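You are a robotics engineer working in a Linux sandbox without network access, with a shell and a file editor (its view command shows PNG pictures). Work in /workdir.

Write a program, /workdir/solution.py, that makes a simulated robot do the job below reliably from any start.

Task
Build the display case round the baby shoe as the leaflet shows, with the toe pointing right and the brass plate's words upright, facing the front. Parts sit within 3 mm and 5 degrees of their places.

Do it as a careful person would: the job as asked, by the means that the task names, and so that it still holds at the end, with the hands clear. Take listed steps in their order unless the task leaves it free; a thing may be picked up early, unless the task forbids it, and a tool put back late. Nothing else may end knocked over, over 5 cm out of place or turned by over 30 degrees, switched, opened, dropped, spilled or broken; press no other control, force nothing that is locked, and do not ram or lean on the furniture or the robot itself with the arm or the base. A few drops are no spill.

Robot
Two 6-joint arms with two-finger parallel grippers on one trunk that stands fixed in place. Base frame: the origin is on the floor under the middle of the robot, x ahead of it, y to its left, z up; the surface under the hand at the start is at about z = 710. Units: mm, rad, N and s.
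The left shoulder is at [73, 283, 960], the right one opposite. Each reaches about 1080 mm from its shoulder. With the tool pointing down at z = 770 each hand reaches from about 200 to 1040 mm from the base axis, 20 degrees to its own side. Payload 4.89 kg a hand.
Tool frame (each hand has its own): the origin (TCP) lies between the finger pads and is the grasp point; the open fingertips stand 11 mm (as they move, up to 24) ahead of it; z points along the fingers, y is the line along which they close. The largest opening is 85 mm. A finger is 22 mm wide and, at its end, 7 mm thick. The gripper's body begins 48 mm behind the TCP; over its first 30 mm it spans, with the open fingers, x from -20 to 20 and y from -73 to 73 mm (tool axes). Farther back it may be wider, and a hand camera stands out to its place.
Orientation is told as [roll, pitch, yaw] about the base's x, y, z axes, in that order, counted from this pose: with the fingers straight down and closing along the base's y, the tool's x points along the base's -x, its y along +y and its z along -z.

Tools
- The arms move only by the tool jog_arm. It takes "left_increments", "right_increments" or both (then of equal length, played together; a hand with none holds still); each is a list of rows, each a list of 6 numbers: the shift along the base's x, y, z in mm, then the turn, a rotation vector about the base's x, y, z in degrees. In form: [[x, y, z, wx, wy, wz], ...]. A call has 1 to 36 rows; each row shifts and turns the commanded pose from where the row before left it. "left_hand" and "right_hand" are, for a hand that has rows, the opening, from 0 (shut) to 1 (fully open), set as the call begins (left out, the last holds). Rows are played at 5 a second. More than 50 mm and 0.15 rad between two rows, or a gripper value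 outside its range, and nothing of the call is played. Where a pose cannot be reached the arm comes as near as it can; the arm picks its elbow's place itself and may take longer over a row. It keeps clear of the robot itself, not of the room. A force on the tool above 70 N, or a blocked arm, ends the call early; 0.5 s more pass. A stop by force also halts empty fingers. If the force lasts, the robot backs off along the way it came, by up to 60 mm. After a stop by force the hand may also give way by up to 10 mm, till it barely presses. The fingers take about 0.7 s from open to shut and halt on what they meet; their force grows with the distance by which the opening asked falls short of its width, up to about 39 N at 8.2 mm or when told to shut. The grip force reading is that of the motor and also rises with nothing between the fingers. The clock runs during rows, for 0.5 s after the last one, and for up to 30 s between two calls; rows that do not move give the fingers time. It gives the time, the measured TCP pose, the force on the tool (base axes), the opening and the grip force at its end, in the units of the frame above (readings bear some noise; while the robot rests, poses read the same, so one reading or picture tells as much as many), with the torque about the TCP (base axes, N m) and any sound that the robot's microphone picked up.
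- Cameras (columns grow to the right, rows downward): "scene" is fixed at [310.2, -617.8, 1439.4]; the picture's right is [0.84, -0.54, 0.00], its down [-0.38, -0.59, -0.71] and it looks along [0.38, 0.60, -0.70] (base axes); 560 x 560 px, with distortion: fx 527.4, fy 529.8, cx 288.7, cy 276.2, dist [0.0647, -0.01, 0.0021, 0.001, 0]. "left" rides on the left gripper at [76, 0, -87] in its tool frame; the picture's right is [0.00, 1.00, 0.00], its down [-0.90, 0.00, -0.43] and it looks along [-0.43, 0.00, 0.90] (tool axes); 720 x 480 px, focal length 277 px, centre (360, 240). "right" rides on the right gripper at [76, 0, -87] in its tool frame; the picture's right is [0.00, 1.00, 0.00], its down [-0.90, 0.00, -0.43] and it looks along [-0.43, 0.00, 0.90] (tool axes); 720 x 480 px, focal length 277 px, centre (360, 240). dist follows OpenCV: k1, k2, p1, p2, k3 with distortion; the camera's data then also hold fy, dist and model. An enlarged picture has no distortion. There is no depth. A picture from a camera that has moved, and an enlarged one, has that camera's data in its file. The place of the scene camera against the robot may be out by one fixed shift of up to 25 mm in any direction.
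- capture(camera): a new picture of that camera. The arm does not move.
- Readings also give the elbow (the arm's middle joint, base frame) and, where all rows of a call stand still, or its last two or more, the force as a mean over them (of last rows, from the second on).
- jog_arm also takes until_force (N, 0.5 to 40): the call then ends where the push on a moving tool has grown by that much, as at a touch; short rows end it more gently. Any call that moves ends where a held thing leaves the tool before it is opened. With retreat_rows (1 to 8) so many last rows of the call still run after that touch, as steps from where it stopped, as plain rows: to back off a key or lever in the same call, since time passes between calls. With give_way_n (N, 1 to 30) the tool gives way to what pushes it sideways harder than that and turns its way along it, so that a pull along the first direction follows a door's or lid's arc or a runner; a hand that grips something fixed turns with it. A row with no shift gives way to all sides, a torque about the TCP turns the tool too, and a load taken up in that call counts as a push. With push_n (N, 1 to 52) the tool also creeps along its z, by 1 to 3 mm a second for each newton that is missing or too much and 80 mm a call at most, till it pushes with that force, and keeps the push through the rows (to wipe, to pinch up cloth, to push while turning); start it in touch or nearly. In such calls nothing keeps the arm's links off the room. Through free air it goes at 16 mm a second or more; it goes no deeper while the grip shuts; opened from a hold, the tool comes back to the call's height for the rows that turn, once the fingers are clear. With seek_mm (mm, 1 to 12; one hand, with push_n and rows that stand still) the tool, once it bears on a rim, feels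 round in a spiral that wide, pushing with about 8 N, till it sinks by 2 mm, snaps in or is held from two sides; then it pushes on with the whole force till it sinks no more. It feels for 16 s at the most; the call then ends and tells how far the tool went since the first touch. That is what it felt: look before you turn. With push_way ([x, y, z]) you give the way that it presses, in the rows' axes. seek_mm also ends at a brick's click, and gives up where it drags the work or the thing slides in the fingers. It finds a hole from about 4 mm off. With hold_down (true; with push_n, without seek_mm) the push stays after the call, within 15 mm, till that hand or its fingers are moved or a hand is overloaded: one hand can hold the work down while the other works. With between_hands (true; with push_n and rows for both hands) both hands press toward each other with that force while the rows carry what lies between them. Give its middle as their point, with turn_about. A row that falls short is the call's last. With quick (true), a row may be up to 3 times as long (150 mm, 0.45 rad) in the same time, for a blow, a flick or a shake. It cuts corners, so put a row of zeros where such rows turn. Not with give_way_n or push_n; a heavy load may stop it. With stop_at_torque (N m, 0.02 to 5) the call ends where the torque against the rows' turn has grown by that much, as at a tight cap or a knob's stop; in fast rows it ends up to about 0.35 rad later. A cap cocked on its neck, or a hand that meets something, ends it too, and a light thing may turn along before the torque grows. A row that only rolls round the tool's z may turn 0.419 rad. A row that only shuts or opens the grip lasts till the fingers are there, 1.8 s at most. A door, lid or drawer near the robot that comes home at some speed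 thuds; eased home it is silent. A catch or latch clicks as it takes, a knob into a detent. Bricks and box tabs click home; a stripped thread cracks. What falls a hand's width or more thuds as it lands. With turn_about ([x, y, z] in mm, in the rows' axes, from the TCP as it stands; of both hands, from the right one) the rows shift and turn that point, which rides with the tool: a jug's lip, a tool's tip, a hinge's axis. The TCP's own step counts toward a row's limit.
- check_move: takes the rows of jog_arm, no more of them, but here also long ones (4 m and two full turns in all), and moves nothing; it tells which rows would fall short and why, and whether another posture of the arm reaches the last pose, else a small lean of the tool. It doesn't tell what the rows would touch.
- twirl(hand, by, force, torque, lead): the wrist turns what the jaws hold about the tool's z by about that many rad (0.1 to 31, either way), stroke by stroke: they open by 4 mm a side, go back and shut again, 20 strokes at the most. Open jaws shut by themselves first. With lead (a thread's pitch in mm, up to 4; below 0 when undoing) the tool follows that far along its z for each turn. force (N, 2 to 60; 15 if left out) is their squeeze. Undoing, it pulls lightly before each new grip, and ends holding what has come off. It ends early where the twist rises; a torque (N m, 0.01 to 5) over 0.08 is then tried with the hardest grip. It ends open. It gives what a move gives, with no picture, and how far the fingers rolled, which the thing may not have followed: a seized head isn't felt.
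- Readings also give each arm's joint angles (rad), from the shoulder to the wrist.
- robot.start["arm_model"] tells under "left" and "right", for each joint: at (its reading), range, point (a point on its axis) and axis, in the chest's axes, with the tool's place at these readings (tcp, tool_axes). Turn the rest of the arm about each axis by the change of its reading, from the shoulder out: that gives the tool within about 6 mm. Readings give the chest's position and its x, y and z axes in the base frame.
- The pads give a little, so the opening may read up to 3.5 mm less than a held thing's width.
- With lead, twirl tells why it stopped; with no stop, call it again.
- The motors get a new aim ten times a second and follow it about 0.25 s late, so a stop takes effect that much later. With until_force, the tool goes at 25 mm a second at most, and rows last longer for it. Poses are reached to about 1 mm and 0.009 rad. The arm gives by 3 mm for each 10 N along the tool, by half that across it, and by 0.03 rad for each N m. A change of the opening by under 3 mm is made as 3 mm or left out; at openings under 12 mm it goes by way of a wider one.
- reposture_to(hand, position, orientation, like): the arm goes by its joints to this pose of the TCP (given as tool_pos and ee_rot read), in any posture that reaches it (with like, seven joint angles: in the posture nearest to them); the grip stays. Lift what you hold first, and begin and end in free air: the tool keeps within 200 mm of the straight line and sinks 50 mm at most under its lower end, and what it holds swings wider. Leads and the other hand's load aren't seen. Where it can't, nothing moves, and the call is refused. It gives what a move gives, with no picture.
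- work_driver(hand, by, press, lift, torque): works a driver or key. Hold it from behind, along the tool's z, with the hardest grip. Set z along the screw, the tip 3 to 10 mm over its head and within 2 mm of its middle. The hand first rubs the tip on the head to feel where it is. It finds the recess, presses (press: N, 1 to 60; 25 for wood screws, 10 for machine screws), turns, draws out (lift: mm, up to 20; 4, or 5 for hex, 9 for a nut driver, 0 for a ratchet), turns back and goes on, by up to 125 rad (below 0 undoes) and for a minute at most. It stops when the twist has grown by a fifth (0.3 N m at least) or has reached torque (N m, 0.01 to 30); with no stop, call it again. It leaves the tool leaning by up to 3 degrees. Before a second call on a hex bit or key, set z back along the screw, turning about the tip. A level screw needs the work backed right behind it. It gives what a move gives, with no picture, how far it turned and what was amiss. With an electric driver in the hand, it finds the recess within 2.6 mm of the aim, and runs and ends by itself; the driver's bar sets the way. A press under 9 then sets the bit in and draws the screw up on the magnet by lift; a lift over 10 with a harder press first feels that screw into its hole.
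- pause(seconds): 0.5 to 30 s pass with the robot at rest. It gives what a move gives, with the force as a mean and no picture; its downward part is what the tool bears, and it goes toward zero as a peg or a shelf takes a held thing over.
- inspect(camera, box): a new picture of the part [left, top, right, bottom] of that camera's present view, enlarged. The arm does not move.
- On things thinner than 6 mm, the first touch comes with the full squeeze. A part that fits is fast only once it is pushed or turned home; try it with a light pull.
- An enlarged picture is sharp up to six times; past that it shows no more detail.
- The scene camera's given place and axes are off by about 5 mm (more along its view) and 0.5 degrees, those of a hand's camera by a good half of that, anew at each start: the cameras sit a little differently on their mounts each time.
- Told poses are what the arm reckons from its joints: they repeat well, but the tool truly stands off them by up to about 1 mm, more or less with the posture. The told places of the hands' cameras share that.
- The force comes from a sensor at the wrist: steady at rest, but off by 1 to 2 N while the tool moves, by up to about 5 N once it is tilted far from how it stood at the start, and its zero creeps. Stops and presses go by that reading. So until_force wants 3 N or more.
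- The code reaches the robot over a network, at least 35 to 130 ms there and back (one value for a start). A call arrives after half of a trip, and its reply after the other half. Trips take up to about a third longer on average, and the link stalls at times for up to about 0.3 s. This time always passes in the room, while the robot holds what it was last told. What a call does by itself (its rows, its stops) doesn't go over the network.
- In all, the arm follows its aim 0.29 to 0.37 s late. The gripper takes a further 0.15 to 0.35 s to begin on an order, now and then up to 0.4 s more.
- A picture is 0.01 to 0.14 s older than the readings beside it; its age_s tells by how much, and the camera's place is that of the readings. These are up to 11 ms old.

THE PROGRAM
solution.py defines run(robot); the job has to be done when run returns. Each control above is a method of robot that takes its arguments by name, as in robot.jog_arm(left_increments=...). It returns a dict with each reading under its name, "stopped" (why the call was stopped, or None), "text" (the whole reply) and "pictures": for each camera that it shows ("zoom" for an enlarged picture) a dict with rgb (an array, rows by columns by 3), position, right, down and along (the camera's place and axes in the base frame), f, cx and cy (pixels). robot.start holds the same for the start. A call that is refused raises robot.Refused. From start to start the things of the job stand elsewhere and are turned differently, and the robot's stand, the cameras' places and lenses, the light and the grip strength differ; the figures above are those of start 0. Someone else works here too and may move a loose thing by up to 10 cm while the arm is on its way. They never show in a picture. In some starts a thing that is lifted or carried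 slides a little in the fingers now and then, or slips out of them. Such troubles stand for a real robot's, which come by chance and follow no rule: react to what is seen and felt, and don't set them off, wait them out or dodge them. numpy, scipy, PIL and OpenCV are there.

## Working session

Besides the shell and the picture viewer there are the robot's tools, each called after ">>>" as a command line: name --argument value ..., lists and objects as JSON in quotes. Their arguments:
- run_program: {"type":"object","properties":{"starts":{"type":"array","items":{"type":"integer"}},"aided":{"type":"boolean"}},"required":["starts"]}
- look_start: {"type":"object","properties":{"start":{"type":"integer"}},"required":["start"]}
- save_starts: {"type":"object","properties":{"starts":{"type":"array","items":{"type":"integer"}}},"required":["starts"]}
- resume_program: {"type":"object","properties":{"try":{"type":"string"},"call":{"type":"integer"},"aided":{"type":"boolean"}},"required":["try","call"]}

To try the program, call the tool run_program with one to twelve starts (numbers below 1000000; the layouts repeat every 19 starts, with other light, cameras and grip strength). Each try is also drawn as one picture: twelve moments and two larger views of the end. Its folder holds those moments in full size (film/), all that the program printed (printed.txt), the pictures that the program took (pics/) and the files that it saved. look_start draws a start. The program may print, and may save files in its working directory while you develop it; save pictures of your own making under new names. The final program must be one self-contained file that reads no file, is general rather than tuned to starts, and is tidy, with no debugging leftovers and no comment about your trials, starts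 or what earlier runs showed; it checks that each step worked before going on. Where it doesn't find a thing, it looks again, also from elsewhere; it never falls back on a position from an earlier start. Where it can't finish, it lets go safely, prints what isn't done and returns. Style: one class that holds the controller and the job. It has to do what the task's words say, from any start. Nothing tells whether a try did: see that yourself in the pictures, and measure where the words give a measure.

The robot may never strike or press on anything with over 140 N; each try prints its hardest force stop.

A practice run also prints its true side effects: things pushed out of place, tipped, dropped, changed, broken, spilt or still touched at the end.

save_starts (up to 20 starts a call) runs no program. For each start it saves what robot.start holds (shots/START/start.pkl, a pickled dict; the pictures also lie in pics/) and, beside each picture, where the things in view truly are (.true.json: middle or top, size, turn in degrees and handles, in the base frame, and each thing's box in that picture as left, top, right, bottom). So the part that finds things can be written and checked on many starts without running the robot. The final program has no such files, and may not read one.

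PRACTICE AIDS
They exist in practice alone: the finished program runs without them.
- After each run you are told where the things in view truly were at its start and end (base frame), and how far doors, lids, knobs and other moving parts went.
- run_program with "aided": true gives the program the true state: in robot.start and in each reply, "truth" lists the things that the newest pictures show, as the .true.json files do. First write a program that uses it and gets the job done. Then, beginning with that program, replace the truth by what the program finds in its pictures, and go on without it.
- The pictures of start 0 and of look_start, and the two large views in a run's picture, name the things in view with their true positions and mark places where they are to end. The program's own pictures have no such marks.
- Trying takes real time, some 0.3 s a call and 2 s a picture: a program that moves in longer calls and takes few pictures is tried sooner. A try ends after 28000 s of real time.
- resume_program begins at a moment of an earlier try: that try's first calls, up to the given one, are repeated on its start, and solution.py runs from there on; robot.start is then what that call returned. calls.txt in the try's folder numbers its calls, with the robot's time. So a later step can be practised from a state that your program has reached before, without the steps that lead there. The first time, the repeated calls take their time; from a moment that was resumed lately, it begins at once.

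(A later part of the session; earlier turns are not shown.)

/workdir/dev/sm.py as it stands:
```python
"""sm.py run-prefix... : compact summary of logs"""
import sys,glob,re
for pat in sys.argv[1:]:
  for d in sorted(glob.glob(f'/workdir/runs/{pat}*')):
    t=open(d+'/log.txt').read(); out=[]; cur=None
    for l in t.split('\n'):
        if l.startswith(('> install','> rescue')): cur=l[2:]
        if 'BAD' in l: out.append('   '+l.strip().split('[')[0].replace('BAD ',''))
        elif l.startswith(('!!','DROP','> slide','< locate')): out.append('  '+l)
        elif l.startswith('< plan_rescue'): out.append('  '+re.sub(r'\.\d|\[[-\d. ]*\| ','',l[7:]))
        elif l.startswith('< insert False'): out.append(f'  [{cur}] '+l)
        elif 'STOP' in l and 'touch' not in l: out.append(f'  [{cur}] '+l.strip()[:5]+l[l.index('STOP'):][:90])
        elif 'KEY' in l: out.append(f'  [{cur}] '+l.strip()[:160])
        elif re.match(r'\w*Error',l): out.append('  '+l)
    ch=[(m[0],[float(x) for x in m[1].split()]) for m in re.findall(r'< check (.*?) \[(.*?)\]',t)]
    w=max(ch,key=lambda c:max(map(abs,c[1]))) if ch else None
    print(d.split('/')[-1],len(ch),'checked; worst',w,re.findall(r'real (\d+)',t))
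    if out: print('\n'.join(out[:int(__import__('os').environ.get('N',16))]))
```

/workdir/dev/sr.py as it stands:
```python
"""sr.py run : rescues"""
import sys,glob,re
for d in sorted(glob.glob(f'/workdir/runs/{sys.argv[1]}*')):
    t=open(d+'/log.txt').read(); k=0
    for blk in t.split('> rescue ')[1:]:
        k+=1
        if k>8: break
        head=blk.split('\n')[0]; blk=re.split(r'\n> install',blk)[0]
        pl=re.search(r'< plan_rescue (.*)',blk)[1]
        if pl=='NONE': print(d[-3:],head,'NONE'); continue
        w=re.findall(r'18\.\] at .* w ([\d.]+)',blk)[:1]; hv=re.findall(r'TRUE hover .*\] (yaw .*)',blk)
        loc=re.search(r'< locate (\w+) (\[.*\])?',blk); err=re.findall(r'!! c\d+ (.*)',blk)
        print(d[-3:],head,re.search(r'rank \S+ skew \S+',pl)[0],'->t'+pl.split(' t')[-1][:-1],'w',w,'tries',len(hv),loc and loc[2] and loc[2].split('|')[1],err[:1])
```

```bash
cd /workdir; cat src/55_plan.py; sed -n 1,230p src/60_build.py
```

```text
    # ------------------------------------------------------------ planning

    def clear(self, bodies, least, *apart):
        """Whether the bodies keep so far from the table and from all known things."""
        table = np.eye(4), np.array([solid(3000, 3000, 0, min(self.table.values()))])
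        return all(gap(body, obstacle) > least for obstacle in (table, *self.bodies(*apart)) for body in bodies)

    def can_work(self, hand, pose):
        """Whether the hand reaches the pose, and also the height at which it carries a part over the others."""
        return self.in_reach(hand, pose) and self.in_reach(hand, raised(backed(pose), min(pose[2, 3] + 125, 950)))

    def has_room(self, hand, part, grip, pose, least):
        """Whether the hand can come to the pose from above and close its jaws there."""
        stops = [pose, backed(pose), shifted(backed(pose), [0, 0, 40]), shifted(backed(pose), [0, 0, 80])]
        bodies = [body for stop in stops for body in self.arm(hand, stop, grip.opening)]
        return self.clear([*bodies, (pose, hand_solids(grip.width))], least, part)

    @staticmethod
    def effort(hand, pose):
        return abs(SIDE[hand] * yaw_of(pose) + 25) / 100 + (tilt_of(pose) / 50) ** 4

    def takings(self, part, start, holds, least):
        """The ways to take the part from a pose, easiest first, as plans that still lack their end."""
        options = []
        for hand, turn, grip in product(SIDE, part.kind.turns, holds):
            pose = start @ turn @ grip.approach
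            if tilt_of(pose) < MAX_TILT:
                cost = grip.rank + self.effort(hand, pose) + 3 * (hand != self.nearer_hand(start[:3, 3]))
                cost += 4 * sum(alike(pose, failed, 15, 20) for failed in self.failed_grips)
                options.append(Plan(cost, hand, start @ turn, grip, None))
        for plan in sorted(options, key=lambda option: option.cost):
            pose = shifted(plan.start @ plan.grip.approach, [0, 0, 2.5 * plan.grip.shallow])
            if self.can_work(plan.hand, pose) and self.has_room(plan.hand, part, plan.grip, pose, least):
                yield plan

    def plan(self, part, takings, ends, least):
        """The easiest way to bring the part to one of the ends, or None."""
        best, lowest = None, np.inf
        ends = [end @ turn for end, turn in product(ends, part.kind.turns)]
        for cost, hand, start, grip, _ in takings:
            if cost > lowest - 0.5:
                break
            options = [Plan(cost + self.effort(hand, end @ grip.pose), hand, start, grip, end)
                       for end in ends if tilt_of(end @ grip.pose) < MAX_TILT]
            for plan in sorted(options, key=lambda option: option.cost):
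                pose = plan.end @ grip.pose
                if plan.cost < lowest and self.can_work(hand, pose) and self.has_room(hand, part, grip, pose, least):
                    best, lowest = plan, plan.cost
        return best

    def rests(self, part):
        """Groups of free poses on the boards to set the part down in, best first."""
        least = -LID_SKIRT if part is self.lid else 0.3
        for sites, poses in part.kind.rests:
            group = []
            for (side, site), pose in product(sites, poses):
                corners = corners_of(pose, part.kind.bounds)
                rest = self.boards[side].pose @ shifted(pose, site - np.r_[corners.mean(0)[:2], corners[:, 2].min()])
                if (self.clear([(shifted(rest, [0, 0, 1]), part.kind.bounds)], least, part)
                        and self.clear([(rest, part.kind.bounds)], 5, part, *self.boards.values())):
                    group.append(rest)
            yield group

    def plan_rescue(self, part, least):
        """A way to stand the part on a board or else to lay it so that a second grip can do that."""
        holds = part.kind.spare_grips
        takings = list(self.takings(part, part.pose, holds, least))
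        upright, *halfway = self.rests(part)
        if tilt_of(part.pose) < 10:
            return self.plan(part, takings, [rest for rest in upright if norm((rest - part.pose)[:3, 3]) > 15], 0.5)
        if plan := self.plan(part, takings, upright, 0.5):
            return plan
        for rests in halfway:
            plans = filter(None, (self.plan(part, takings, [rest], 0.5) for rest in rests))
            for plan in sorted(plans, key=lambda option: option.cost):
                if self.plan(part, self.takings(part, plan.end, holds, 0.5), upright, 3.0):
                    return plan
        return None

    def route(self, goal):
        """Poses of the hand that take the held part to the goal, rising as the things on the way call for."""
        part, hand = self.held.part, self.held.hand
        start, end = self.read_pose(hand), goal @ inv(self.held.pose)

        def passes(pose):
            load = pose @ self.held.pose, part.kind.bounds
            return self.clear([load, *self.arm(hand, pose, self.opening(hand))], HEADROOM)

        steps = [start, *between(start, shifted(end, [0, 0, start[2, 3] - end[2, 3]]), 20)]
        heights, height = [], start[2, 3]
        for pose in steps:
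            while height < 1100 and not passes(self.drawn_in(hand, raised(pose, height))):
                height += 3
            heights.append(height)
        heights = heights[1:] + [max(height, end[2, 3])]
        return [self.drawn_in(hand, raised(pose, height)) for pose, height in zip(steps, heights)] + [end]

    # ------------------------------------------------------------ picking and carrying

    def pick(self, part, plan, look):
        """Takes the part, if asked after looking at it from above and once more from close by."""
        hand, grip, part.pose = plan.hand, plan.grip, plan.start
        self.travel(hand, backed(part.pose @ grip.approach))
        self.set_jaws(hand, grip.opening)
        for slack in (6.0, 3.0):
            if look:
                self.confirm(hand, part, slack)
            target = part.pose @ grip.approach
            if not self.steer(hand, backed(target), pace=5, until_force=6):
                break
        else:
            self.steer(hand, target, pace=3, until_force=5)
        if not alike(self.read_pose(hand), target, 3, 3):
            self.failed_grips.append(target)
            self.move(hand, backed(self.read_pose(hand), 20), pace=8)
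            raise self.lose(part, "has something in the fingers' way")
        if grip.shallow:
            self.graze(hand, grip)
        self.close_jaws(hand, part, grip)
        pose = inv(self.read_pose(hand)) @ target @ inv(grip.pose)
        pose[1, 3] -= apply(pose @ grip.pose, [0, 0, -12])[1]
        self.held = SimpleNamespace(part=part, hand=hand, grip=grip, pose=pose, stuck=False)
        if not max(EMPTY_OPENING, 0.75 * grip.width) < self.opening(hand) < grip.opening - 4:
            self.failed_grips.append(target)
            self.let_go()
            raise self.lose(part, "is not between the jaws")

    def close_jaws(self, hand, part, grip):
        """Shuts the jaws; on the soft shoe only till they hold it, for a hard grip would squash it to one side."""
        for opening in np.arange(grip.width - 3, 0, -3) if part is self.shoe else [0]:
            self.set_jaws(hand, opening)
            if self.reading[f"{hand}_gripper_force"] > 2.5:
                break

    def graze(self, hand, grip):
        """Feels for the ground beside a flat part, and rises so far that the closing fingertips just clear it."""
        growth = (fingertip_lead(grip.width) - fingertip_lead(grip.opening)) * self.read_pose(hand)[2, 2]
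        self.shift(hand, [0, 0, -growth - 4.5], pace=0.5, until_force=3.5)
        self.shift(hand, [0, 0, growth + 0.5], pace=1)

    def held_pose(self):
        return self.read_pose(self.held.hand) @ self.held.pose

    def carry(self, goal):
        hand, path = self.held.hand, self.route(goal)
        if not (self.shift(hand, [0, 0, 18], pace=4, until_force=20) and self.move(hand, *path, pace=20)):
            raise RuntimeError(f"the way of the {self.held.part.name} was cut short")

    def let_go(self):
        hand = self.held.hand
        self.set_jaws(hand, self.held.grip.opening)
        self.held = None
        self.move(hand, backed(self.read_pose(hand), 45), pace=8)
        self.cross(hand)

    # ------------------------------------------------------------ fitting

    def sight_held(self, hand):
        """A picture of the held part from either hand, and the plinth's pose
        as the edges that will guide the part show it in that picture."""
        part = self.held.part
        part.pose = self.held_pose()
        self.confirm(hand, self.plinth)
        mouth = shifted(part.place, [0, 0, part.kind.entry])
        guides = guide_shape(apply(mouth, corners_of(np.eye(4), part.kind.bounds) * [1, 1, 0]))
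        others = self.screens(self.plinth, *(self.posts if mouth[2, 3] > POST_HEIGHT / 2 else ()))
        view = self.look(hand, [*corners_of(part.pose, part.kind.bounds, 10), *apply(self.plinth.pose, guides.points)])
        spans = {0: (1.6, 0.2), 1: (1.6, 0.2), 5: (0.009, 0.003)}
        pose = sweep([view], guides, self.plinth.pose, mouth, spans, others)
        fit = refine([view], guides, pose, mouth, np.array([1, 1, 0.05, 1e-4, 1e-4, 0.003]), others, self.plinth.pose)
        if fit.count < 50:
            return view, self.plinth.pose
        if fit.support < 0.7:
            raise RuntimeError(f"the place of the {part.name} is not in order")
        return view, fit.pose

    def fit_held(self, views):
        """Finds how the part sits in the fingers: it may have slid or swung in the plane of the pads,
        and a round part may have turned between them."""
        part = self.held.part
        pose, shape, others = self.held_pose(), part.kind.pressed, self.screens(part)
        pivot = inv(self.held.pose) @ frame((0, 0, -12))
        rounded = part is self.shoe or part is self.lid
        sigmas = np.array([4, 1, 4, 0.05, 0.1, 0.05] if rounded else [4, 1, 4, 0.005, 0.1, 0.005])
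        best = Fit(pose, 0.0, 0)
        ever_wider = [(2.5, 0.025, 0), (9, 0.15, 0)] + [(18, 0.3, k / 3) for k in (0, 1, -1, 2, -2, 3, -3)]
        for shift, swing, swung in ever_wider:
            if swung and best.support > 0.65:
                break
            spans = {0: (shift, shift / 12), 2: (shift, shift / 12), 4: (swing, swing / 12)}
            spans.update({5: (0.2 if part is self.lid else 0.08, 0.02)} if rounded else {1: (1.5, 0.5)})
            guess = changed(pose, pivot, [0, 0, 0, 0, swung, 0])
            fit = refine(views, shape, sweep(views, shape, guess, pivot, spans, others), pivot, sigmas, others, guess)
            if fit.support > best.support + 0.04:
                best = fit
        if self.opening(self.held.hand) < EMPTY_OPENING or not self.convincing(views[-1], part, best, others):
            raise RuntimeError(f"the {part.name} is not seen in the fingers")
        part.pose, self.held.pose = best.pose, self.held.pose @ inv(pose) @ best.pose

    def bring_other_hand(self):
        """Brings the free hand to where it sees the held part from the side, and names it."""
        other, middle = OTHER[self.held.hand], corners_of(self.held_pose(), self.held.part.kind.bounds).mean(0)
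        self.cross(other, self.vantage(other, middle, 390, yaw_of(self.plinth.pose) - SIDE[other] * 55, -50))
        return other

    def measure_held(self):
        """Looks at the held part over its place, and gives the pose of the plinth to aim by. A hand's own camera
        sees little of a sheet or of the shoe, so the other hand looks at these too, from the side."""
        part, hand = self.held.part, self.held.hand
        if not (is_sheet(part) or part is self.shoe):
            self.fit_held([self.look(hand, corners_of(self.held_pose(), part.kind.bounds, 10))])
            return self.sight_held(hand)[1]
        side, seen = self.sight_held(self.bring_other_hand())
        self.park(OTHER[hand])
        view, base = self.sight_held(hand)
        self.fit_held([view, side._replace(pose=base @ inv(seen) @ side.pose)])
        return base

    def line_up(self, place):
        """Gives the held part's seat, once the part is seen to hang over it."""
        part, hand, grip = self.held.part, self.held.hand, self.held.grip
        for _ in range(4):
            seat = self.measure_held() @ place
            hover = shifted(seat, [0, 0, part.kind.entry + 12])
            if not (alike(inv(self.held.pose), grip.pose, 18, 10)
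                    and self.has_room(hand, part, grip, seat @ inv(self.held.pose), -2)):
                raise RuntimeError(f"the {part.name} has slid too far in the fingers")
            miss = delta_of(inv(hover) @ part.pose)
            if norm(miss[:2]) < 4 and abs(miss[2]) < 9 and norm(miss[3:]) < (0.035 if part is self.shoe else 0.02):
                return seat
            if not (self.guide(raised(hover, part.pose[2, 3]), 4) and self.guide(hover, 4)):
                raise RuntimeError(f"the {part.name} met something over its place")
        raise RuntimeError(f"the {part.name} does not come to rest in the fingers")

    def guide(self, pose, pace, force=5.0):
        """Brings the held part to a pose, stopping at a touch."""
        held = self.held
        return self.steer(held.hand, pose @ inv(held.pose), held.pose[:3, 3], pace=pace, until_force=force)

    def held_miss(self, seat):
        return (self.held_pose() - seat)[:3, 3]

    def hover_at(self, pose):
        """Brings the held part to a pose in free air, from above, as exactly as the arm can."""
        for again in range(3):
            if again:
                self.shift(self.held.hand, [0, 0, 4], pace=4)
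            if not self.guide(pose, 3):
                return False
            if norm(self.held_miss(pose)[:2]) < 0.45:
                break
        return True

    def thread_pane(self, seat):
        """Runs a pane down its grooves: one corner first, then against that post, then the other corner.
        It must hang free all the way, for a push on a corner would turn it in the fingers."""
        hand, half = self.held.hand, self.held.part.kind.bounds[0, 1, 1]
        side = np.sign(apply(inv(self.held.pose) @ self.mount(hand), [0, 0, 0])[1])
        lean = frame(roll=-side * np.degrees(2.6 / half)) @ frame((0, -side * half, 0))
        if not self.hover_at(seat @ frame((0, side * (half - 1.5), POST_HEIGHT + 3)) @ lean):
            return False
        limit = self.upthrust(hand) + 2.0
        for offset in ([0, 0, -6.5], 2.8 * side * seat[:3, 1], [0, 0, -6]):
            if not self.shift(hand, offset, pace=1, until_force=4) or self.upthrust(hand) > limit:
                return False
        return (self.guide(shifted(seat, [0, 0, POST_HEIGHT - 11]), 1.5, 4) and self.upthrust(hand) < limit
                and self.shift(hand, [0, 0, -10], pace=1.5, until_force=4) and self.upthrust(hand) < limit
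                and self.shift(hand, [0, 0, 14 - self.held_miss(seat)[2]], pace=3, until_force=5))

    def insert(self, seat):
        """Lowers the held part till it is felt to rest, and any but a pane more firmly if it hangs on a bevel.
        Tells whether it came to its seat, or a pane so near that the grooves see to the rest."""
        part = self.held.part
        if is_pane(part):
            ready, forces, leeway = self.thread_pane(seat), [5], 20
        else:
            ready = self.hover_at(shifted(seat, [0, 0, part.kind.entry + 3]))
            forces, leeway = [5, 12], 2.8 if part.kind.entry else 4.0
        for force in forces if ready else []:
            self.shift(self.held.hand, [0, 0, -3.5 - self.held_miss(seat)[2]], pace=0.8, until_force=force)
            if self.held_miss(seat)[2] < 2.2:
                break
        return self.held_miss(seat)[2] < leeway

    def put(self, place):
        part, hand = self.held.part, self.held.hand
        self.carry(self.plinth.pose @ shifted(place, [0, 0, part.kind.entry + HEADROOM + 1]))
        for aside in (0, 0, 0.8, -0.8):
            seat = self.line_up(place)
            if self.insert(seat @ frame((aside, 0, 0))):
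                part.pose = seat
                self.let_go()
                return
            self.shift(hand, [0, 0, part.kind.entry + 10 - self.held_miss(seat)[2]], pace=4)
        raise RuntimeError(f"the {part.name} does not go into its place")

    def check(self, hand, part):
        """Looks whether the part that was let go sits in its place, the plate with its words to the front."""
        corners = corners_of(part.pose, part.kind.bounds)
        side = np.sign(part.place[1, 3]) or SIDE[hand]
        self.cross(hand, self.vantage(hand, corners.mean(0), 300, yaw_of(self.plinth.pose) - side * 35, -15))
        part.fitted = True
        self.confirm(hand, self.plinth)
        self.confirm(hand, part)
        if not self.in_place(part):
            raise self.lose(part, "sits off its place")
        if part is self.plate and lettering([self.look(hand, corners)], part.kind.shape, part.pose) <= 1:
            raise self.lose(part, "does not show its words")

    def install(self, part, plan):
        place = inv(self.plinth.pose) @ plan.end
        self.pick(part, plan, True)
        self.put(place)
        self.check(plan.hand, part)
        if all(other.fitted != (other is self.lid) for other in self.parts):
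            self.doubtful.append(self.plinth)

    # ------------------------------------------------------------ setting parts right

    def lower(self, depth):
        """Lowers the held part till it touches; gives the height of the hand."""
        self.shift(self.held.hand, [0, 0, -depth], pace=1.5, until_force=4)
        if self.opening(self.held.hand) < EMPTY_OPENING:
            raise RuntimeError(f"the {self.held.part.name} has slipped out")
        return self.read_pose(self.held.hand)[2, 3]

    def measure_askew(self):
```

```bash
cd /workdir; sed -n 231,430p src/60_build.py; cat dev/log.py dev/mk.sh dev/rs.sh dev/s_x.py dev/_x.py
```

```text
        """Finds how a pane sits that the jaws have caught by a corner only."""
        part, hand = self.held.part, self.held.hand
        pose, pivot, others = self.held_pose(), inv(self.held.pose) @ frame((0, 0, -20)), self.screens(part)
        corners = corners_of(pose, part.kind.bounds, 30)
        views = [self.look(hand, corners), self.look(self.bring_other_hand(), corners)]
        self.park(OTHER[hand])
        for turn in (0.45, 0.2, 0.08):
            pose = sweep(views, part.kind.shape, pose, pivot, {axis: (turn, turn / 15) for axis in (3, 4, 5)}, others)
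        fit = hone(views, part.kind.shape, pose, others)
        if fit.support > 0.7:
            self.held.pose = inv(self.read_pose(hand)) @ fit.pose

    def set_down(self, rest):
        """Sets the held part down on a board. A sheet is felt into its rack, at the spot where it goes deepest."""
        part, hand = self.held.part, self.held.hand
        self.carry(shifted(rest, [0, 0, 2 * HEADROOM]))
        if is_pane(part) and self.opening(hand) > self.held.grip.width + 0.4:
            self.measure_askew()
        floor, heights = (rest @ inv(self.held.pose))[2, 3], {}
        asides = sorted(np.linspace(-4.5, 4.5, 11), key=abs) if is_sheet(part) and abs(rest[2, 0]) < 0.5 else ()
        for aside in (*asides, None):
            offset = min(heights, key=heights.get, default=0) if aside is None else aside
            self.hover_at(shifted(rest @ frame((offset, 0, 0)), [0, 0, self.held_miss(rest)[2] - 3]))
            heights[offset] = self.lower(self.held_miss(rest)[2] + 20)
            if aside is None or heights[offset] < floor + 6:
                break
            self.shift(hand, [0, 0, 8], pace=4)
        part.pose, part.lost = self.held_pose(), True
        self.let_go()

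    def rescue(self, part):
        """Brings a part from any pose to a better one on a board; tells whether there was a way."""
        plan = part.rescues < MAX_RESCUES and (self.plan_rescue(part, 0.5) or self.plan_rescue(part, -1.0))
        if plan:
            part.fitted, part.rescues = False, part.rescues + 1
            self.pick(part, plan, False)
            self.set_down(plan.end)
        return bool(plan)

    def empty_hand(self):
        """Sets what is still held down on a board or, failing that, gently on what is below it."""
        part, hand = self.held.part, self.held.hand
        self.set_jaws(hand, 0)
        if self.opening(hand) > EMPTY_OPENING:
            grip = self.held.grip._replace(pose=inv(self.held.pose))
            for rests in () if self.held.stuck else self.rests(part):
                if plan := self.plan(part, [Plan(0, hand, None, grip, None)], rests, -2):
                    self.held.stuck = True
                    self.set_down(plan.end)
                    return
            self.lower(corners_of(self.held_pose(), part.kind.bounds)[:, 2].min() - TABLE_HEIGHT + 20)
        part.pose, part.lost = self.held_pose(), True
        self.let_go()

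    # ------------------------------------------------------------ bringing things within reach

    def shortfall(self, base, placed):
        """How far the plinth or a board has to come forward for the hands to reach the parts at their poses."""
        def reached(distance, part, pose):
            pose = shifted(pose, (5 - distance) * base.pose[:3, 0])
            return any(self.can_work(self.nearer_hand(part.pose[:3, 3]), pose @ turn @ grip.pose)
                       for grip, turn in product(part.kind.grips, part.kind.turns) if grip.rank == 0)

        return next((d for d in range(0, 200, 10) if all(reached(d, *pair) for pair in placed)), 0)

    def pull_plinth(self, distance):
        """Draws the plinth nearer by its slot."""
        hand = self.nearer_hand(self.plinth.pose[:3, 3])
        grip = frame((SLOT_X, 0, 26.5), -90 * SIDE[hand])
        self.travel(hand, self.plinth.pose @ grip)
        self.set_jaws(hand, 26)
        for slack, height in ((6.0, 40), (3.0, 0)):
            self.confirm(hand, self.plinth, slack)
            if not self.steer(hand, shifted(self.plinth.pose @ grip, [0, 0, height]), pace=4, until_force=6):
                raise self.lose(self.plinth, "has something in the fingers' way")
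        self.set_jaws(hand, 0)
        before = self.read_pose(hand)
        if self.opening(hand) > EMPTY_OPENING:
            self.shift(hand, -distance * self.plinth.pose[:3, 0], pace=5, until_force=35)
        self.set_jaws(hand, 26)
        self.note(self.plinth, shifted(self.plinth.pose, (self.read_pose(hand) - before)[:3, 3] * [1, 1, 0]))
        self.cross(hand)
        self.confirm(hand, self.plinth, 6.0)

    def slide_board(self, hand, distance):
        """Slides a board along itself, with two fingertips pressed on its free front part."""
        board = self.boards[hand]
        spots_to_press = [board.pose @ frame((x, 0, fingertip_lead(FULL_OPENING) + 10)) for x in (-100, -130, -70, -40)]
        pose = next((pose for pose in spots_to_press if self.clear(self.arm(hand, pose, FULL_OPENING), 5)), None)
        if pose is None:
            raise RuntimeError(f"there is no room to slide the {board.name}")
        self.travel(hand, pose)
        self.set_jaws(hand, FULL_OPENING)
        if not self.move(hand, pose, pace=5, until_force=6):
            raise self.lose(board, "has something in the fingers' way")
        self.shift(hand, [0, 0, -15], pace=1, until_force=6)
        self.move(hand, push_n=15)
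        self.shift(hand, distance * board.pose[:3, 0], pace=4, push_n=15)
        self.cross(hand)
        self.note(board, board.pose @ frame((distance, 0, 0)))
        self.review(board)

    def return_board(self, hand):
        """Slides a board back, till it is seen about where it stood."""
        distance = apply(inv(self.boards[hand].pose), self.slid_from[hand])[0]
        if distance > 15:
            self.slide_board(hand, distance)
        else:
            del self.slid_from[hand]

    # ------------------------------------------------------------ the whole job

    def neighbours(self, part, room):
        """The loose or later parts within so much room over the part or over its seat, the latest first."""
        spans = [(shifted(pose, [0, 0, 15]), part.kind.bounds) for pose in (part.pose, self.plinth.pose @ part.place)]
        return [other for other in reversed(self.known(part, *self.bases))
                if (other.stage > part.stage or not other.fitted)
                and any(gap(span, (other.pose, other.kind.bounds)) < room for span in spans)]

    def attempt(self, part):
        """Fits the part, or first brings it to where it can be taken; tells whether there was a way."""
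        seat = self.plinth.pose @ part.place
        if self.neighbours(part, -4.5):
            return False
        for least in (1.5, -1.0):
            if plan := self.plan(part, self.takings(part, part.pose, part.kind.grips, least), [seat], least):
                self.install(part, plan)
                return True
        hand = self.nearer_hand(part.pose[:3, 3])
        racked = any(alike(self.boards[hand].pose @ frame(site) @ turn, part.pose, 10, 8)
                     for (side, site), turn in product(RACK_SITES, part.kind.turns) if side == hand)
        standing = [(other, other.pose) for other in self.parts if not other.fitted and tilt_of(other.pose) < 10]
        if racked and (distance := self.shortfall(self.boards[hand], standing)):
            self.slid_from.setdefault(hand, self.boards[hand].pose[:3, 3])
            self.slide_board(hand, -distance)
            return True
        return any(self.takings(part, seat, part.kind.grips, -1.0)) and self.rescue(part)

    def advance(self, due):
        """Gets on with one of the parts of a step of the leaflet, or else moves what stands in their way."""
        if any(self.attempt(part) for part in due):
            return
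        if not any(self.rescue(other) for other in self.neighbours(due[0], 30)):
            raise self.lose(due[0], "lies where no grip can take it")

    def step(self):
        """Does the next thing that the job calls for; tells whether nothing was left to do."""
        lost = [item for item in self.things if item.lost]
        todo = [part for part in self.parts if not part.fitted]
        if self.held:
            self.empty_hand()
        elif self.unsurveyed and not self.plinth.lost:
            self.survey(self.unsurveyed[0])
            del self.unsurveyed[0]
        elif lost:
            self.find(min(lost, key=lambda item: item.kind.glazed))
        elif self.doubtful:
            self.review(self.doubtful.pop())
        elif todo:
            seats = [(part, self.plinth.pose @ part.place) for part in todo]
            if len(todo) > 4 and (distance := self.shortfall(self.plinth, seats)):
                self.pull_plinth(distance + 5)
            else:
                self.advance([part for part in todo if part.stage == todo[0].stage])
        elif self.slid_from:
            self.return_board(next(iter(self.slid_from)))
        else:
            return True
        return False

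    def build(self):
        """Works step by step; after a setback it looks at everything again before it goes on."""
        setbacks = []
        for _ in range(MAX_STEPS):
            try:
                if self.step():
                    break
            except (RuntimeError, self.robot.Refused) as trouble:
                setbacks.append(str(trouble))
                self.doubtful = self.known(*self.parts)
                if setbacks.count(str(trouble)) >= MAX_SETBACKS:
                    break
        self.withdraw()
        missing = [part.name for part in self.parts if not part.fitted]
        if missing:
            print(f"Not fitted: {', '.join(missing)}.", *(f"Last trouble: {reason}." for reason in setbacks[-1:]))

    def withdraw(self):
        """Leaves both hands empty and clear of the work."""
        for hand in (*SIDE, *SIDE):
            try:
                if self.held:
                    self.empty_hand()
                self.park(hand)
            except (RuntimeError, self.robot.Refused) as trouble:
                print(f"While withdrawing: {trouble}.")


def run(robot):
    CaseBuilder(robot).build()


import sys, pickle, traceback, time as _time
from PIL import Image
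np.set_printoptions(suppress=True,linewidth=220,precision=2)
_t0=[]; CAP=6000
_L=open('log.txt','w'); _n=[0]
def L(*a): print(*a,file=_L,flush=True)
def P(p): return '[%.1f %.1f %.1f | y%.1f t%.1f]'%(*p[:3,3],yaw_of(p),tilt_of(p))
def D(p): return delta_of(p)*[1,1,1,57.3,57.3,57.3]
_conv=CaseBuilder.convincing
def conv(self,view,item,fit,others):
    ok=_conv(self,view,item,fit,others); _n[0]+=1; sh=item.kind.shape
    L(f'  #{_n[0]} {"ok " if ok else "BAD"} {item.name} s={fit.support:.2f} n={fit.count} p={paint_match(view,sh,fit.pose,others):.2f}',P(fit.pose), '' if item.pose is None else np.round(D(inv(item.pose)@fit.pose),1))
    pickle.dump((cv2.imencode('.jpg',np.clip(view.image+.5,0,255).astype(np.uint8),[1,97])[1],*view[1:],item.name,fit.pose,item.pose,others,None if self.held is None else self.held.pose),open(f'v{_n[0]:03d}.pkl','wb'))
    return ok
CaseBuilder.convincing=conv
_play=CaseBuilder.play
def play(self,hand,rows,**o):
    r=_play(self,hand,rows,**o); g=self.reading
    if not r or 'until_force' in o or any('hand' in k for k in o) or 'push_n' in o:
        L(f'    c{_c[0]} t={g["time_s"]:.0f} {hand[0]} d={np.sum(rows,0)[:3]} at',P(self.read_pose(hand)),'F',g[hand+'_contact_force'],'w',g[hand+'_grip_width'],*[f'{k}={v:.2f}' for k,v in o.items() if 'hand' in k],('STOP '+str(g['stopped']).replace('the force on the tool changed by as much as was asked','touch').replace('stopped in ','').split('; the commanded')[0][:130]) if not r else '')
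    for k in g:
        if k.startswith(hand+' hand '): L('    KEY',k,g[k])
    if 'sound' in g['text'] or 'heard' in g['text']: L('    SOUND',[l for l in g['text'].split('\n') if 'sound' in l or 'heard' in l])
    return r
CaseBuilder.play=play
def trace(name,fmt=lambda self,a,r:''):
    f=getattr(CaseBuilder,name)
    def g(self,*a,**k):
        L(f'> {name}',*[x.name if hasattr(x,'name') else x for x in a if isinstance(x,(str,SimpleNamespace))],f'c{_c[0]}')
        try: r=f(self,*a,**k)
        except RuntimeError as e: L(f'! {name}: {e}'); raise
        s=fmt(self,a,r)
        if s: L(f'< {name}',s)
        return r
    setattr(CaseBuilder,name,g)
for n in ('install','find','pull_plinth','line_up','review','empty_hand','slide_board','set_down','rescue','survey','measure_askew','follow_loose'):
    if hasattr(CaseBuilder,n): trace(n)
trace('calibrate',lambda s,a,r:f'{D(s.lens_offset[a[0]])} {P(s.plinth.pose)}')
_refine=refine; _last=[None]
def refine(*a,**k):
    _last[0]=_refine(*a,**k); return _last[0]
def TP(name):
    """true pose of a thing's origin (tilt ignored)"""
    for t in _T:
        if t['name']==name: yield frame(t['centre'],t['yaw']+90),t['tilt']
_sh=CaseBuilder.sight_held
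def sh(self,hand):
    try: v,p=_sh(self,hand); return v,p
    finally:
        f=_last[0]; m=shifted(self.held.part.place,[0,0,self.held.part.kind.entry]); L(f'  guides {hand[0]} s={f.support:.2f} n={f.count}',np.round(D(inv(self.plinth.pose@m)@f.pose@m),2)[[0,1,2,5]])
CaseBuilder.sight_held=sh
def true_miss(self,part,tag):
    if not _T: return
    self.robot.capture(camera='scene'); pl=[p for t in _T if 'plinth' in t['name'] for p,_ in TP(t['name'])]
    if not pl: return
    seat=pl[0]@frame((8,0,0))@part.place; c=corners_of(self.held_pose() if self.held else part.pose,part.kind.bounds).mean(0)
    t=min(_T,key=lambda t:norm(np.array(t.get('centre',[0,0,0]))-c)); d=D(inv(seat)@frame(t['centre'],t['yaw']+90))
    L('  TRUE',tag,t['name'],d[:3],'yaw %.1f'%wrap(d[5],90),'tilt',t['tilt'])
_ha=CaseBuilder.hover_at
def ha(self,pose):
    r=_ha(self,pose); L('  hover miss',self.held_miss(pose)); true_miss(self,self.held.part,'hover'); return r
CaseBuilder.hover_at=ha
_lg=CaseBuilder.let_go
def lg(self):
    p=self.held.part
    if p is self.shoe: true_miss(self,p,'down')
    _lg(self); true_miss(self,p,'free')
CaseBuilder.let_go=lg
trace('insert',lambda s,a,r:f'{r} {s.held_miss(a[0])}')
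trace('check',lambda s,a,r:f'{a[1].name} {min((D(inv(s.plinth.pose@a[1].place@t)@a[1].pose) for t in a[1].kind.turns),key=norm)}')
_c=[0]
trace('plan_rescue',lambda s,a,r:'NONE' if r is None else f'{r.hand} cost {r.cost:.1f} rank {r.grip.rank:.1f} skew {tilt_of(inv(r.grip.pose)@r.grip.approach):.0f} hand {P(r.start@r.grip.approach)} -> {P(r.end@r.grip.pose)} part {P(r.end)}')
_step=CaseBuilder.step
def snapshot(self):
    st={k:v for k,v in vars(self).items() if k in('mounts','lens_offset','table','unsurveyed','failed_grips','slid_from')}
    held=None if self.held is None else {**vars(self.held),'part':self.held.part.name,'grip':tuple(self.held.grip)}
    pickle.dump(dict(st=st,lens={h:{k:self.lens[h][k] for k in('f','cx','cy')} for h in SIDE},things={t.name:{k:v for k,v in vars(t).items() if k in('pose','lost','fitted')} for t in self.things},
        held=held,doubtful=[t.name for t in self.doubtful],start={k:self.robot.start[k] for k in('chest position','arm_model')},call=_c[0]),open(f'state{_c[0]}.pkl','wb'))
def step(self):
    snapshot(self)
    try: return _step(self)
    except Exception as e: L(f'!! c{_c[0]} {e}'); raise
CaseBuilder.step=step
_lr=CaseBuilder.look_round
def lr(self,*a):
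    V=_lr(self,*a); _n[0]+=1; L(f'  round #{_n[0]} {len(V)} views c{_c[0]}')
    pickle.dump(dict(views=[(cv2.imencode('.jpg',np.clip(v.image+.5,0,255).astype(np.uint8),[1,97])[1],*v[1:]) for v in V],things={t.name:t.pose for t in self.known()},points=a[0],truth=list(_T)),open(f'r{_n[0]:03d}.pkl','wb')); return V
CaseBuilder.look_round=lr
_hone=hone
def hone(views,shape,pose,others=()):
    f=_hone(views,shape,pose,others)
    if f.support>0.65 or sys._getframe(1).f_code.co_name in('follow_loose','measure_askew'): L(sys._getframe(1).f_code.co_name[:3],f'   hone s={f.support:.3f} n={f.count} p={np.mean([paint_match(v,shape,f.pose,others) for v in views]):.2f}',P(f.pose))
    return f
trace('locate',lambda s,a,r:f'{r} {P(a[0].pose) if r else ""} fitted={a[0].fitted}')
def revive(robot,blob):
    import base64; S=pickle.loads(base64.b64decode(blob)); robot=Count(robot)
    pic=dict(position=[0,0,0],right=[1,0,0],down=[0,1,0],along=[0,0,1],rgb=np.zeros((480,720,3)))
    robot.start={**robot.start,**S['start'],'pictures':{h:{**S['lens'][h],**pic} for h in SIDE}}
    b=CaseBuilder(robot); vars(b).update(S['st']); _c[0]=S['call']; N={t.name:t for t in b.things}
    for n,d in S['things'].items(): vars(N[n]).update(d)
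    b.doubtful=[N[n] for n in S['doubtful']]
    if S['held']: b.held=SimpleNamespace(**{**S['held'],'part':N[S['held']['part']],'grip':Grip(*S['held']['grip'])})
    return b
_T=[]
def TR(name): return [(t['centre'],t['yaw']+90,t['tilt']) for t in _T if t['name']==name]
class Count:
    def __init__(s,r): s.r=r; s.start=r.start; s.Refused=r.Refused
    def __getattr__(s,n):
        def f(**k):
            _t0.append(_time.time())
            if _t0[-1]-_t0[0]>CAP: raise TimeoutError('dev cap')
            _c[0]+=1; r=getattr(s.r,n)(**k)
            if 'truth' in r and r['truth']: _T[:]=r['truth']['things'] if isinstance(r['truth'],dict) else r['truth']
            return r
        return f
_run=run
def run(robot):
    t=_time.time()
    try: _run(Count(robot))
    except Exception: L(traceback.format_exc()); print(traceback.format_exc()[-150:])
    L('real',_time.time()-t)
#!/bin/bash
cd /workdir; cat src/*.py > dev/final.py; cat dev/final.py dev/log.py "$@" > solution.py; python -m py_compile solution.py && wc -l dev/final.py
#!/bin/bash
# rs.sh rundir call snippet : builds solution.py that revives the state and calls body(b)
cd /workdir; { echo; echo "_BLOB='$(base64 -w0 runs/$1/state$2.pkl)'"; cat $3; cat <<'F'
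def run(robot):
    t=_time.time()
    try: body(revive(robot,_BLOB))
    except Exception: L(traceback.format_exc()); print(traceback.format_exc()[-150:])
    L('real',_time.time()-t)
F
} > dev/_rs.py; dev/mk.sh dev/_rs.py
CAP=1500
def body(b): b.build()
SEED=1; NDROPS=3; CAP=6000; WEIGHTS=[1,2,1,.5,.5,.5,.5,1.2,1,1,1,3]
```

```bash
cd /workdir/dev; N=26 python sm.py 029_start218 029_start221 | cut -c1-220; python sr.py 029 | cut -c1-200 | tail -80
```

```text
029_start218 1 checked; worst ('felt pad', [-0.15, 0.2, 1.04, -0.1, -0.11, -0.16]) ['2404']
   #19 felt pad s=0.44 n=180 p=0.84 
  < locate False  fitted=False
  < locate False  fitted=False
  < locate True [713.4 278.6 715.8 | y-178.7 t0.7] fitted=False
  DROP brass plate row 5 of 25 [730.4 -297.2 787.1 | y5.1 t0.4]
  !! c204 the way of the brass plate was cut short
  < locate True [732.9 -279.6 719.8 | y-167.5 t90.4] fitted=False
  rescue NONE
  rescue NONE
  rescue right cost 2 rank 1 skew 0 hand y-50 t15] -> y31 t14] part y-148 t0]
  !! c264 the baby shoe has something in the fingers' way
  < locate True [747.4 -194.9 718.7 | y129.6 t0.2] fitted=False
  rescue NONE
  rescue NONE
  rescue right cost 2 rank 1 skew 0 hand y129 t14] -> y1 t14] part y1 t0]
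  !! c319 the baby shoe has something in the fingers' way
  < locate True [747.7 -196.5 718.7 | y131.3 t0.3] fitted=False
  rescue NONE
  rescue NONE
  rescue right cost 2 rank 1 skew 0 hand y-48 t15] -> y31 t15] part y-148 t0]
  !! c374 the baby shoe has something in the fingers' way
  < locate True [747.7 -196.6 718.9 | y131.3 t0.4] fitted=False
  rescue NONE
  rescue NONE
  rescue right cost 2 rank 1 skew 0 hand y-49 t15] -> y31 t15] part y-148 t0]
  !! c429 the baby shoe has something in the fingers' way
029_start221 0 checked; worst None ['796']
   #29 plinth s=0.36 n=899 p=0.45 
  !! c55 the plinth is not where it should be
  [None] c85 tSTOP None
  [None] KEY right hand out of reach, approached as far as the arm can row 2 (row 2: joint 3 at its end (1 is at the shoulder); short by 4.0 mm and 0.0 rad)
  !! c85 the plinth has something in the fingers' way
  [None] c113 STOP None
  [None] KEY right hand out of reach, approached as far as the arm can row 25 (row 25: joint 3 at its end (1 is at the shoulder); short by 5.0 mm and 0.0 rad)
  !! c113 the plinth has something in the fingers' way
  [None] c141 STOP None
  [None] KEY right hand out of reach, approached as far as the arm can row 23 (row 23: joint 3 at its end (1 is at the shoulder); short by 5.0 mm and 0.0 rad)
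  !! c141 the plinth has something in the fingers' way
  [None] c169 STOP None
  [None] KEY right hand out of reach, approached as far as the arm can row 24 (row 24: joint 3 at its end (1 is at the shoulder); short by 5.0 mm and 0.0 rad)
  !! c169 the plinth has something in the fingers' way
  [None] c197 STOP None
  [None] KEY right hand out of reach, approached as far as the arm can row 23 (row 23: joint 3 at its end (1 is at the shoulder); short by 5.0 mm and 0.0 rad)
  !! c197 the plinth has something in the fingers' way
  [None] c225 STOP None
  [None] KEY right hand out of reach, approached as far as the arm can row 22 (row 22: joint 3 at its end (1 is at the shoulder); short by 5.0 mm and 0.0 rad)
  !! c225 the plinth has something in the fingers' way
212 left pane c484 rank 4.7 skew 24 ->t0.3 w ['5.1'] tries 1  y177.9 t0.0] []
213 brass plate c168 rank 8.3 skew 0 ->t89.9 w ['69.9'] tries 1  y92.2 t90.5] []
213 brass plate c211 rank 5.7 skew 0 ->t0.1 w ['69.9'] tries 1  y-173.2 t0.2] []
213 left pane c597 rank 6.5 skew 36 ->t0.2 w ['4.4'] tries 4  y1.6 t0.2] []
214 long pane c410 NONE
214 long pane c443 rank 6.7 skew 36 ->t0.2 w [] tries 0  y90.9 t90.0] ['the long pane is not between the jaws']
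214 long pane c503 NONE
215 back right post c212 rank 1.2 skew 0 ->t89.9 w ['17.9'] tries 1  y-11.9 t90.1] []
215 back right post c254 rank 1.2 skew 0 ->t0.1 w ['17.9'] tries 1  y122.2 t0.1] []
215 front left post c434 rank 2.1 skew 0 ->t90.2 w ['17.9'] tries 1  y-139.1 t90.1] []
215 front left post c476 rank 1.2 skew 0 ->t0.2 w ['17.9'] tries 1  y151.0 t0.1] []
216 left pane c543 rank 2.1 skew 0 ->t0.2 w ['3.1'] tries 2  y6.6 t0.2] []
217 long pane c368 rank 7.3 skew 36 ->t0.2 w ['7.6'] tries 12  y-6.1 t68.5] []
217 long pane c478 rank 7.4 skew 36 ->t89.8 w ['7.2'] tries 1  y-5.2 t90.0] ['the left arm was stopped on its way']
217 long pane c565 rank 2.7 skew 0 ->t0.3 w ['2.8'] tries 1  y-5.1 t3.5] []
217 back panel c635 rank 3.6 skew 12 ->t0.3 w ['2.8'] tries 1  y-5.2 t0.2] []
217 back panel c720 rank 2.2 skew 0 ->t0.3 w ['2.8'] tries 1  y-4.9 t0.2] []
218 brass plate c257 NONE
218 baby shoe c257 rank 1.3 skew 0 ->t0.2 w [] tries 0  y129.6 t0.2] ["the baby shoe has something in the fingers' way"]
218 brass plate c312 NONE
218 baby shoe c312 rank 1.2 skew 0 ->t0.2 w [] tries 0  y131.3 t0.3] ["the baby shoe has something in the fingers' way"]
218 brass plate c367 NONE
218 baby shoe c367 rank 1.5 skew 0 ->t0.3 w [] tries 0  y131.3 t0.4] ["the baby shoe has something in the fingers' way"]
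218 brass plate c422 NONE
218 baby shoe c422 rank 1.8 skew 0 ->t0.3 w [] tries 0  y131.2 t0.3] ["the baby shoe has something in the fingers' way"]
219 brass plate c155 rank 13.3 skew 0 ->t89.9 w ['70.0'] tries 1  y149.0 t90.0] []
219 brass plate c202 rank 5.7 skew 0 ->t0.1 w ['70.0'] tries 1  y-5.5 t179.3] []
219 brass plate c245 rank 9.2 skew 0 ->t89.9 w ['70.0'] tries 1  y59.7 t91.2] []
219 brass plate c292 rank 5.8 skew 0 ->t0.1 w ['56.4'] tries 0  y54.5 t89.2] ['the way of the brass plate was cut short']
219 brass plate c355 rank 8.3 skew 0 ->t89.8 w ['70.0'] tries 1  y56.3 t90.7] []
219 brass plate c398 rank 5.8 skew 0 ->t0.2 w ['70.0'] tries 1  y-5.7 t0.3] []
220 lid c139 NONE
220 baby shoe c139 rank 1.3 skew 0 ->t0.1 w [] tries 0  y27.2 t0.3] ["the baby shoe has something in the fingers' way"]
220 lid c194 NONE
220 baby shoe c194 rank 1.2 skew 0 ->t0.2 w [] tries 0  y29.9 t0.3] ["the baby shoe has something in the fingers' way"]
220 brass plate c249 rank 8.3 skew 0 ->t89.8 w ['70.1'] tries 1  y27.2 t89.5] []
220 brass plate c297 rank 5.8 skew 0 ->t0.3 w ['70.1'] tries 1  y2.5 t0.4] []
220 lid c942 rank 1.1 skew 0 ->t0.4 w ['23.7'] tries 1  y1.4 t0.1] []
220 right pane c987 rank 1.8 skew 0 ->t0.4 w ['2.9'] tries 1  y176.9 t5.8] []
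222 long pane c371 rank 8.5 skew 36 ->t89.7 w [] tries 0  y-1.0 t66.2] ['the long pane is not between the jaws']
222 long pane c430 NONE
222 long pane c471 rank 8.0 skew 36 ->t0.5 w ['5.6'] tries 1  y178.0 t69.0] []
222 long pane c514 rank 7.1 skew 36 ->t0.5 w ['6.6'] tries 1  y-3.3 t0.4] []
223 left pane c475 rank 4.8 skew 24 ->t0.2 w ['5.6'] tries 5  y2.0 t3.4] []
```

```bash
cd /workdir; grep -n "pull_plinth" -A12 runs/029_start221/log.txt | cut -c1-260 | head -70
```

```text
36:> pull_plinth c49
37-    c52 t=68 r d=[0. 0. 0.] at [821.1 -40.1 891.2 | y85.7 t0.2] F [0.4, -0.3, 0.2] w 26.4 right_hand=0.31 
38-  #28 ok  plinth s=0.92 n=1083 p=0.90 [899.0 -45.6 734.5 | y-4.4 t0.0] [-0.1  0.2  0.6  0.   0.   0.1]
39-    c54 t=74 r d=[  0.19   0.46 -90.17] at [821.2 -40.4 801.1 | y85.7 t0.2] F [0.2, 0.0, 0.8] w 26.4 
40-  #29 BAD plinth s=0.36 n=899 p=0.45 [902.7 -43.2 736.0 | y-5.1 t0.0] [ 3.5  2.7  1.6  0.  -0.  -0.7]
41:! pull_plinth: the plinth is not where it should be
42-!! c55 the plinth is not where it should be
43-> find plinth c55
44-    c57 t=81 r d=[0. 0. 0.] at [836.7 -44.2 1082.8 | y-0.1 t8.9] F [0.5, -0.3, 0.0] w 85.2 right_hand=1.00 
45-  #30 ok  plinth s=0.94 n=1133 p=0.91 [974.4 -29.3 734.0 | y-6.4 t0.0] [73.9 22.  -0.4  0.  -0.  -2. ]
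46-> review right board c59
47-    c61 t=86 r d=[0. 0. 0.] at [796.7 -327.2 1034.0 | y28.1 t9.7] F [0.4, -0.2, 0.3] w 85.2 right_hand=1.00 
48-  #31 ok  right board s=1.00 n=94 p=0.83 [837.0 -306.8 718.0 | y-1.8 t0.1] [ 0.   0.6  0.1 -0.1 -0.  -0.1]
49-  #32 ok  brass plate s=1.00 n=84 p=0.48 [719.5 -373.7 718.2 | y-1.6 t0.5] [-0.6 -0.6 -0.1  0.   1.   0.2]
50-  #33 ok  baby shoe s=0.99 n=159 p=0.81 [775.4 -227.7 718.3 | y69.0 t0.1] [-0.4  0.   0.2 -0.1 -0.  -0. ]
51-  #34 ok  lid s=1.00 n=248 p=0.87 [916.7 -309.3 723.4 | y-1.8 t0.2] [-0.1  0.6  0.1 -0.   0.1  0. ]
52-> review left board c65
53-    c68 t=96 l d=[0. 0. 0.] at [852.9 261.7 1032.1 | y-34.4 t10.0] F [-0.1, 0.0, 0.5] w 85.2 left_hand=1.00 
--
64:> pull_plinth c78
65-    c81 t=110 r d=[0. 0. 0.] at [867.4 -35.4 889.4 | y83.5 t0.3] F [0.3, -0.3, -0.1] w 25.6 right_hand=0.31 
66-  #45 ok  plinth s=0.95 n=1034 p=0.90 [974.4 -29.1 734.3 | y-6.4 t0.1] [-0.   0.2  0.2 -0.  -0.  -0. ]
67-    c83 t=116 r d=[ 29.48  15.05 -88.71] at [893.7 -22.3 800.4 | y83.5 t0.3] F [0.4, 0.0, 0.9] w 25.6 
68-  #46 ok  plinth s=0.96 n=898 p=0.90 [974.3 -29.0 734.0 | y-6.4 t0.1] [-0.1  0.1 -0.2 -0.  -0.   0. ]
69-    c85 t=118 r d=[  3.06   2.02 -39.98] at [894.2 -22.2 796.6 | y83.5 t0.3] F [0.3, -0.2, 0.1] w 25.6 STOP None
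70-    KEY right hand out of reach, approached as far as the arm can row 2 (row 2: joint 3 at its end (1 is at the shoulder); short by 4.0 mm and 0.0 rad)
71:! pull_plinth: the plinth has something in the fingers' way
72-!! c85 the plinth has something in the fingers' way
73-> find plinth c85
74-    c87 t=125 r d=[0. 0. 0.] at [858.3 -26.9 1068.5 | y0.1 t17.9] F [0.8, 0.1, 0.0] w 84.8 right_hand=1.00 
75-  #47 ok  plinth s=0.93 n=1128 p=0.90 [974.5 -29.3 734.2 | y-6.5 t0.0] [ 0.3 -0.3  0.2  0.   0.1 -0. ]
76-> review right board c89
77-    c91 t=130 r d=[0. 0. 0.] at [796.5 -327.1 1034.6 | y28.4 t10.2] F [0.4, 0.2, 0.2] w 84.8 right_hand=1.00 
78-  #48 ok  right board s=1.00 n=93 p=0.83 [837.0 -306.9 718.3 | y-1.8 t0.2] [ 0.  -0.   0.2 -0.1 -0.  -0. ]
79-  #49 ok  brass plate s=0.95 n=84 p=0.46 [720.4 -373.9 718.3 | y-1.8 t0.7] [ 0.9 -0.1 -0.3  0.  -1.2 -0.2]
80-  #50 ok  baby shoe s=0.99 n=159 p=0.78 [775.5 -227.8 718.4 | y69.1 t0.2] [-0.1 -0.1  0.  -0.1 -0.   0. ]
81-  #51 ok  lid s=0.99 n=248 p=0.87 [916.6 -309.4 723.5 | y-1.8 t0.3] [-0.1 -0.  -0.1 -0.   0.1 -0. ]
82-> review left board c95
83-    c98 t=139 l d=[0. 0. 0.] at [852.4 261.8 1032.2 | y-34.5 t9.7] F [-0.1, -0.1, 0.3] w 85.2 left_hand=1.00 
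--
94:> pull_plinth c108
95-    c111 t=153 r d=[0. 0. 0.] at [867.2 -35.3 891.3 | y83.5 t0.2] F [0.0, -0.7, -0.1] w 26.0 right_hand=0.31 
96-  #62 ok  plinth s=0.96 n=1034 p=0.90 [974.5 -28.8 734.1 | y-6.4 t0.1] [-0.1  0.5 -0.1  0.  -0.1  0. ]
97-    c113 t=159 r d=[ 29.76  15.16 -90.78] at [894.1 -21.6 804.3 | y83.5 t0.5] F [0.3, -0.3, 0.4] w 25.6 STOP None
98-    KEY right hand out of reach, approached as far as the arm can row 25 (row 25: joint 3 at its end (1 is at the shoulder); short by 5.0 mm and 0.0 rad)
99:! pull_plinth: the plinth has something in the fingers' way
100-!! c113 the plinth has something in the fingers' way
101-> find plinth c113
102-    c115 t=166 r d=[0. 0. 0.] at [857.1 -27.8 1068.4 | y0.2 t18.0] F [0.6, 0.0, 0.2] w 85.2 right_hand=1.00 
103-  #63 ok  plinth s=0.93 n=1128 p=0.91 [974.6 -29.4 734.2 | y-6.4 t0.0] [ 0.1 -0.5  0.1 -0.   0.1 -0. ]
104-> review right board c117
105-    c119 t=171 r d=[0. 0. 0.] at [797.1 -325.9 1035.0 | y28.2 t9.9] F [0.4, 0.3, 0.4] w 85.2 right_hand=1.00 
106-  #64 ok  right board s=1.00 n=93 p=0.84 [836.9 -306.8 718.5 | y-1.8 t0.3] [-0.1  0.1  0.2 -0.1  0.  -0. ]
107-  #65 ok  brass plate s=0.98 n=66 p=0.48 [719.9 -373.8 718.3 | y-2.1 t0.3] [-0.4 -0.1 -0.3 -0.   0.6 -0.2]
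108-  #66 ok  baby shoe s=0.99 n=159 p=0.80 [775.4 -227.9 718.5 | y69.1 t0.3] [-0.2  0.  -0.1 -0.  -0.1  0. ]
109-  #67 ok  lid s=1.00 n=248 p=0.87 [916.3 -309.4 723.8 | y-1.9 t0.4] [-0.2 -0.1 -0.   0.   0.1 -0. ]
110-> review left board c123
111-    c126 t=181 l d=[0. 0. 0.] at [853.9 262.0 1032.0 | y-34.3 t10.0] F [0.4, -0.6, 0.0] w 85.2 left_hand=1.00 
--
122:> pull_plinth c136
123-    c139 t=194 r d=[0. 0. 0.] at [868.9 -35.0 890.6 | y83.6 t0.1] F [0.0, -0.2, -0.3] w 26.0 right_hand=0.31 
124-  #78 ok  plinth s=0.95 n=1035 p=0.90 [974.3 -29.1 734.0 | y-6.4 t0.1] [-0.3  0.3 -0.2  0.  -0.1  0. ]
125-    c141 t=200 r d=[ 27.87  14.68 -90.15] at [892.8 -22.6 807.0 | y83.6 t0.2] F [0.3, 0.0, 0.0] w 26.0 STOP None
126-    KEY right hand out of reach, approached as far as the arm can row 23 (row 23: joint 3 at its end (1 is at the shoulder); short by 5.0 mm and 0.0 rad)
127:! pull_plinth: the plinth has something in the fingers' way
128-!! c141 the plinth has something in the fingers' way
129-> find plinth c141
130-    c143 t=207 r d=[0. 0. 0.] at [857.8 -27.6 1068.3 | y0.0 t18.2] F [0.3, 0.1, -0.1] w 85.2 right_hand=1.00 
131-  #79 ok  plinth s=0.94 n=1128 p=0.90 [974.2 -29.1 734.5 | y-6.4 t0.0] [-0.1 -0.   0.4 -0.   0.1  0. ]
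132-> review right board c145
```

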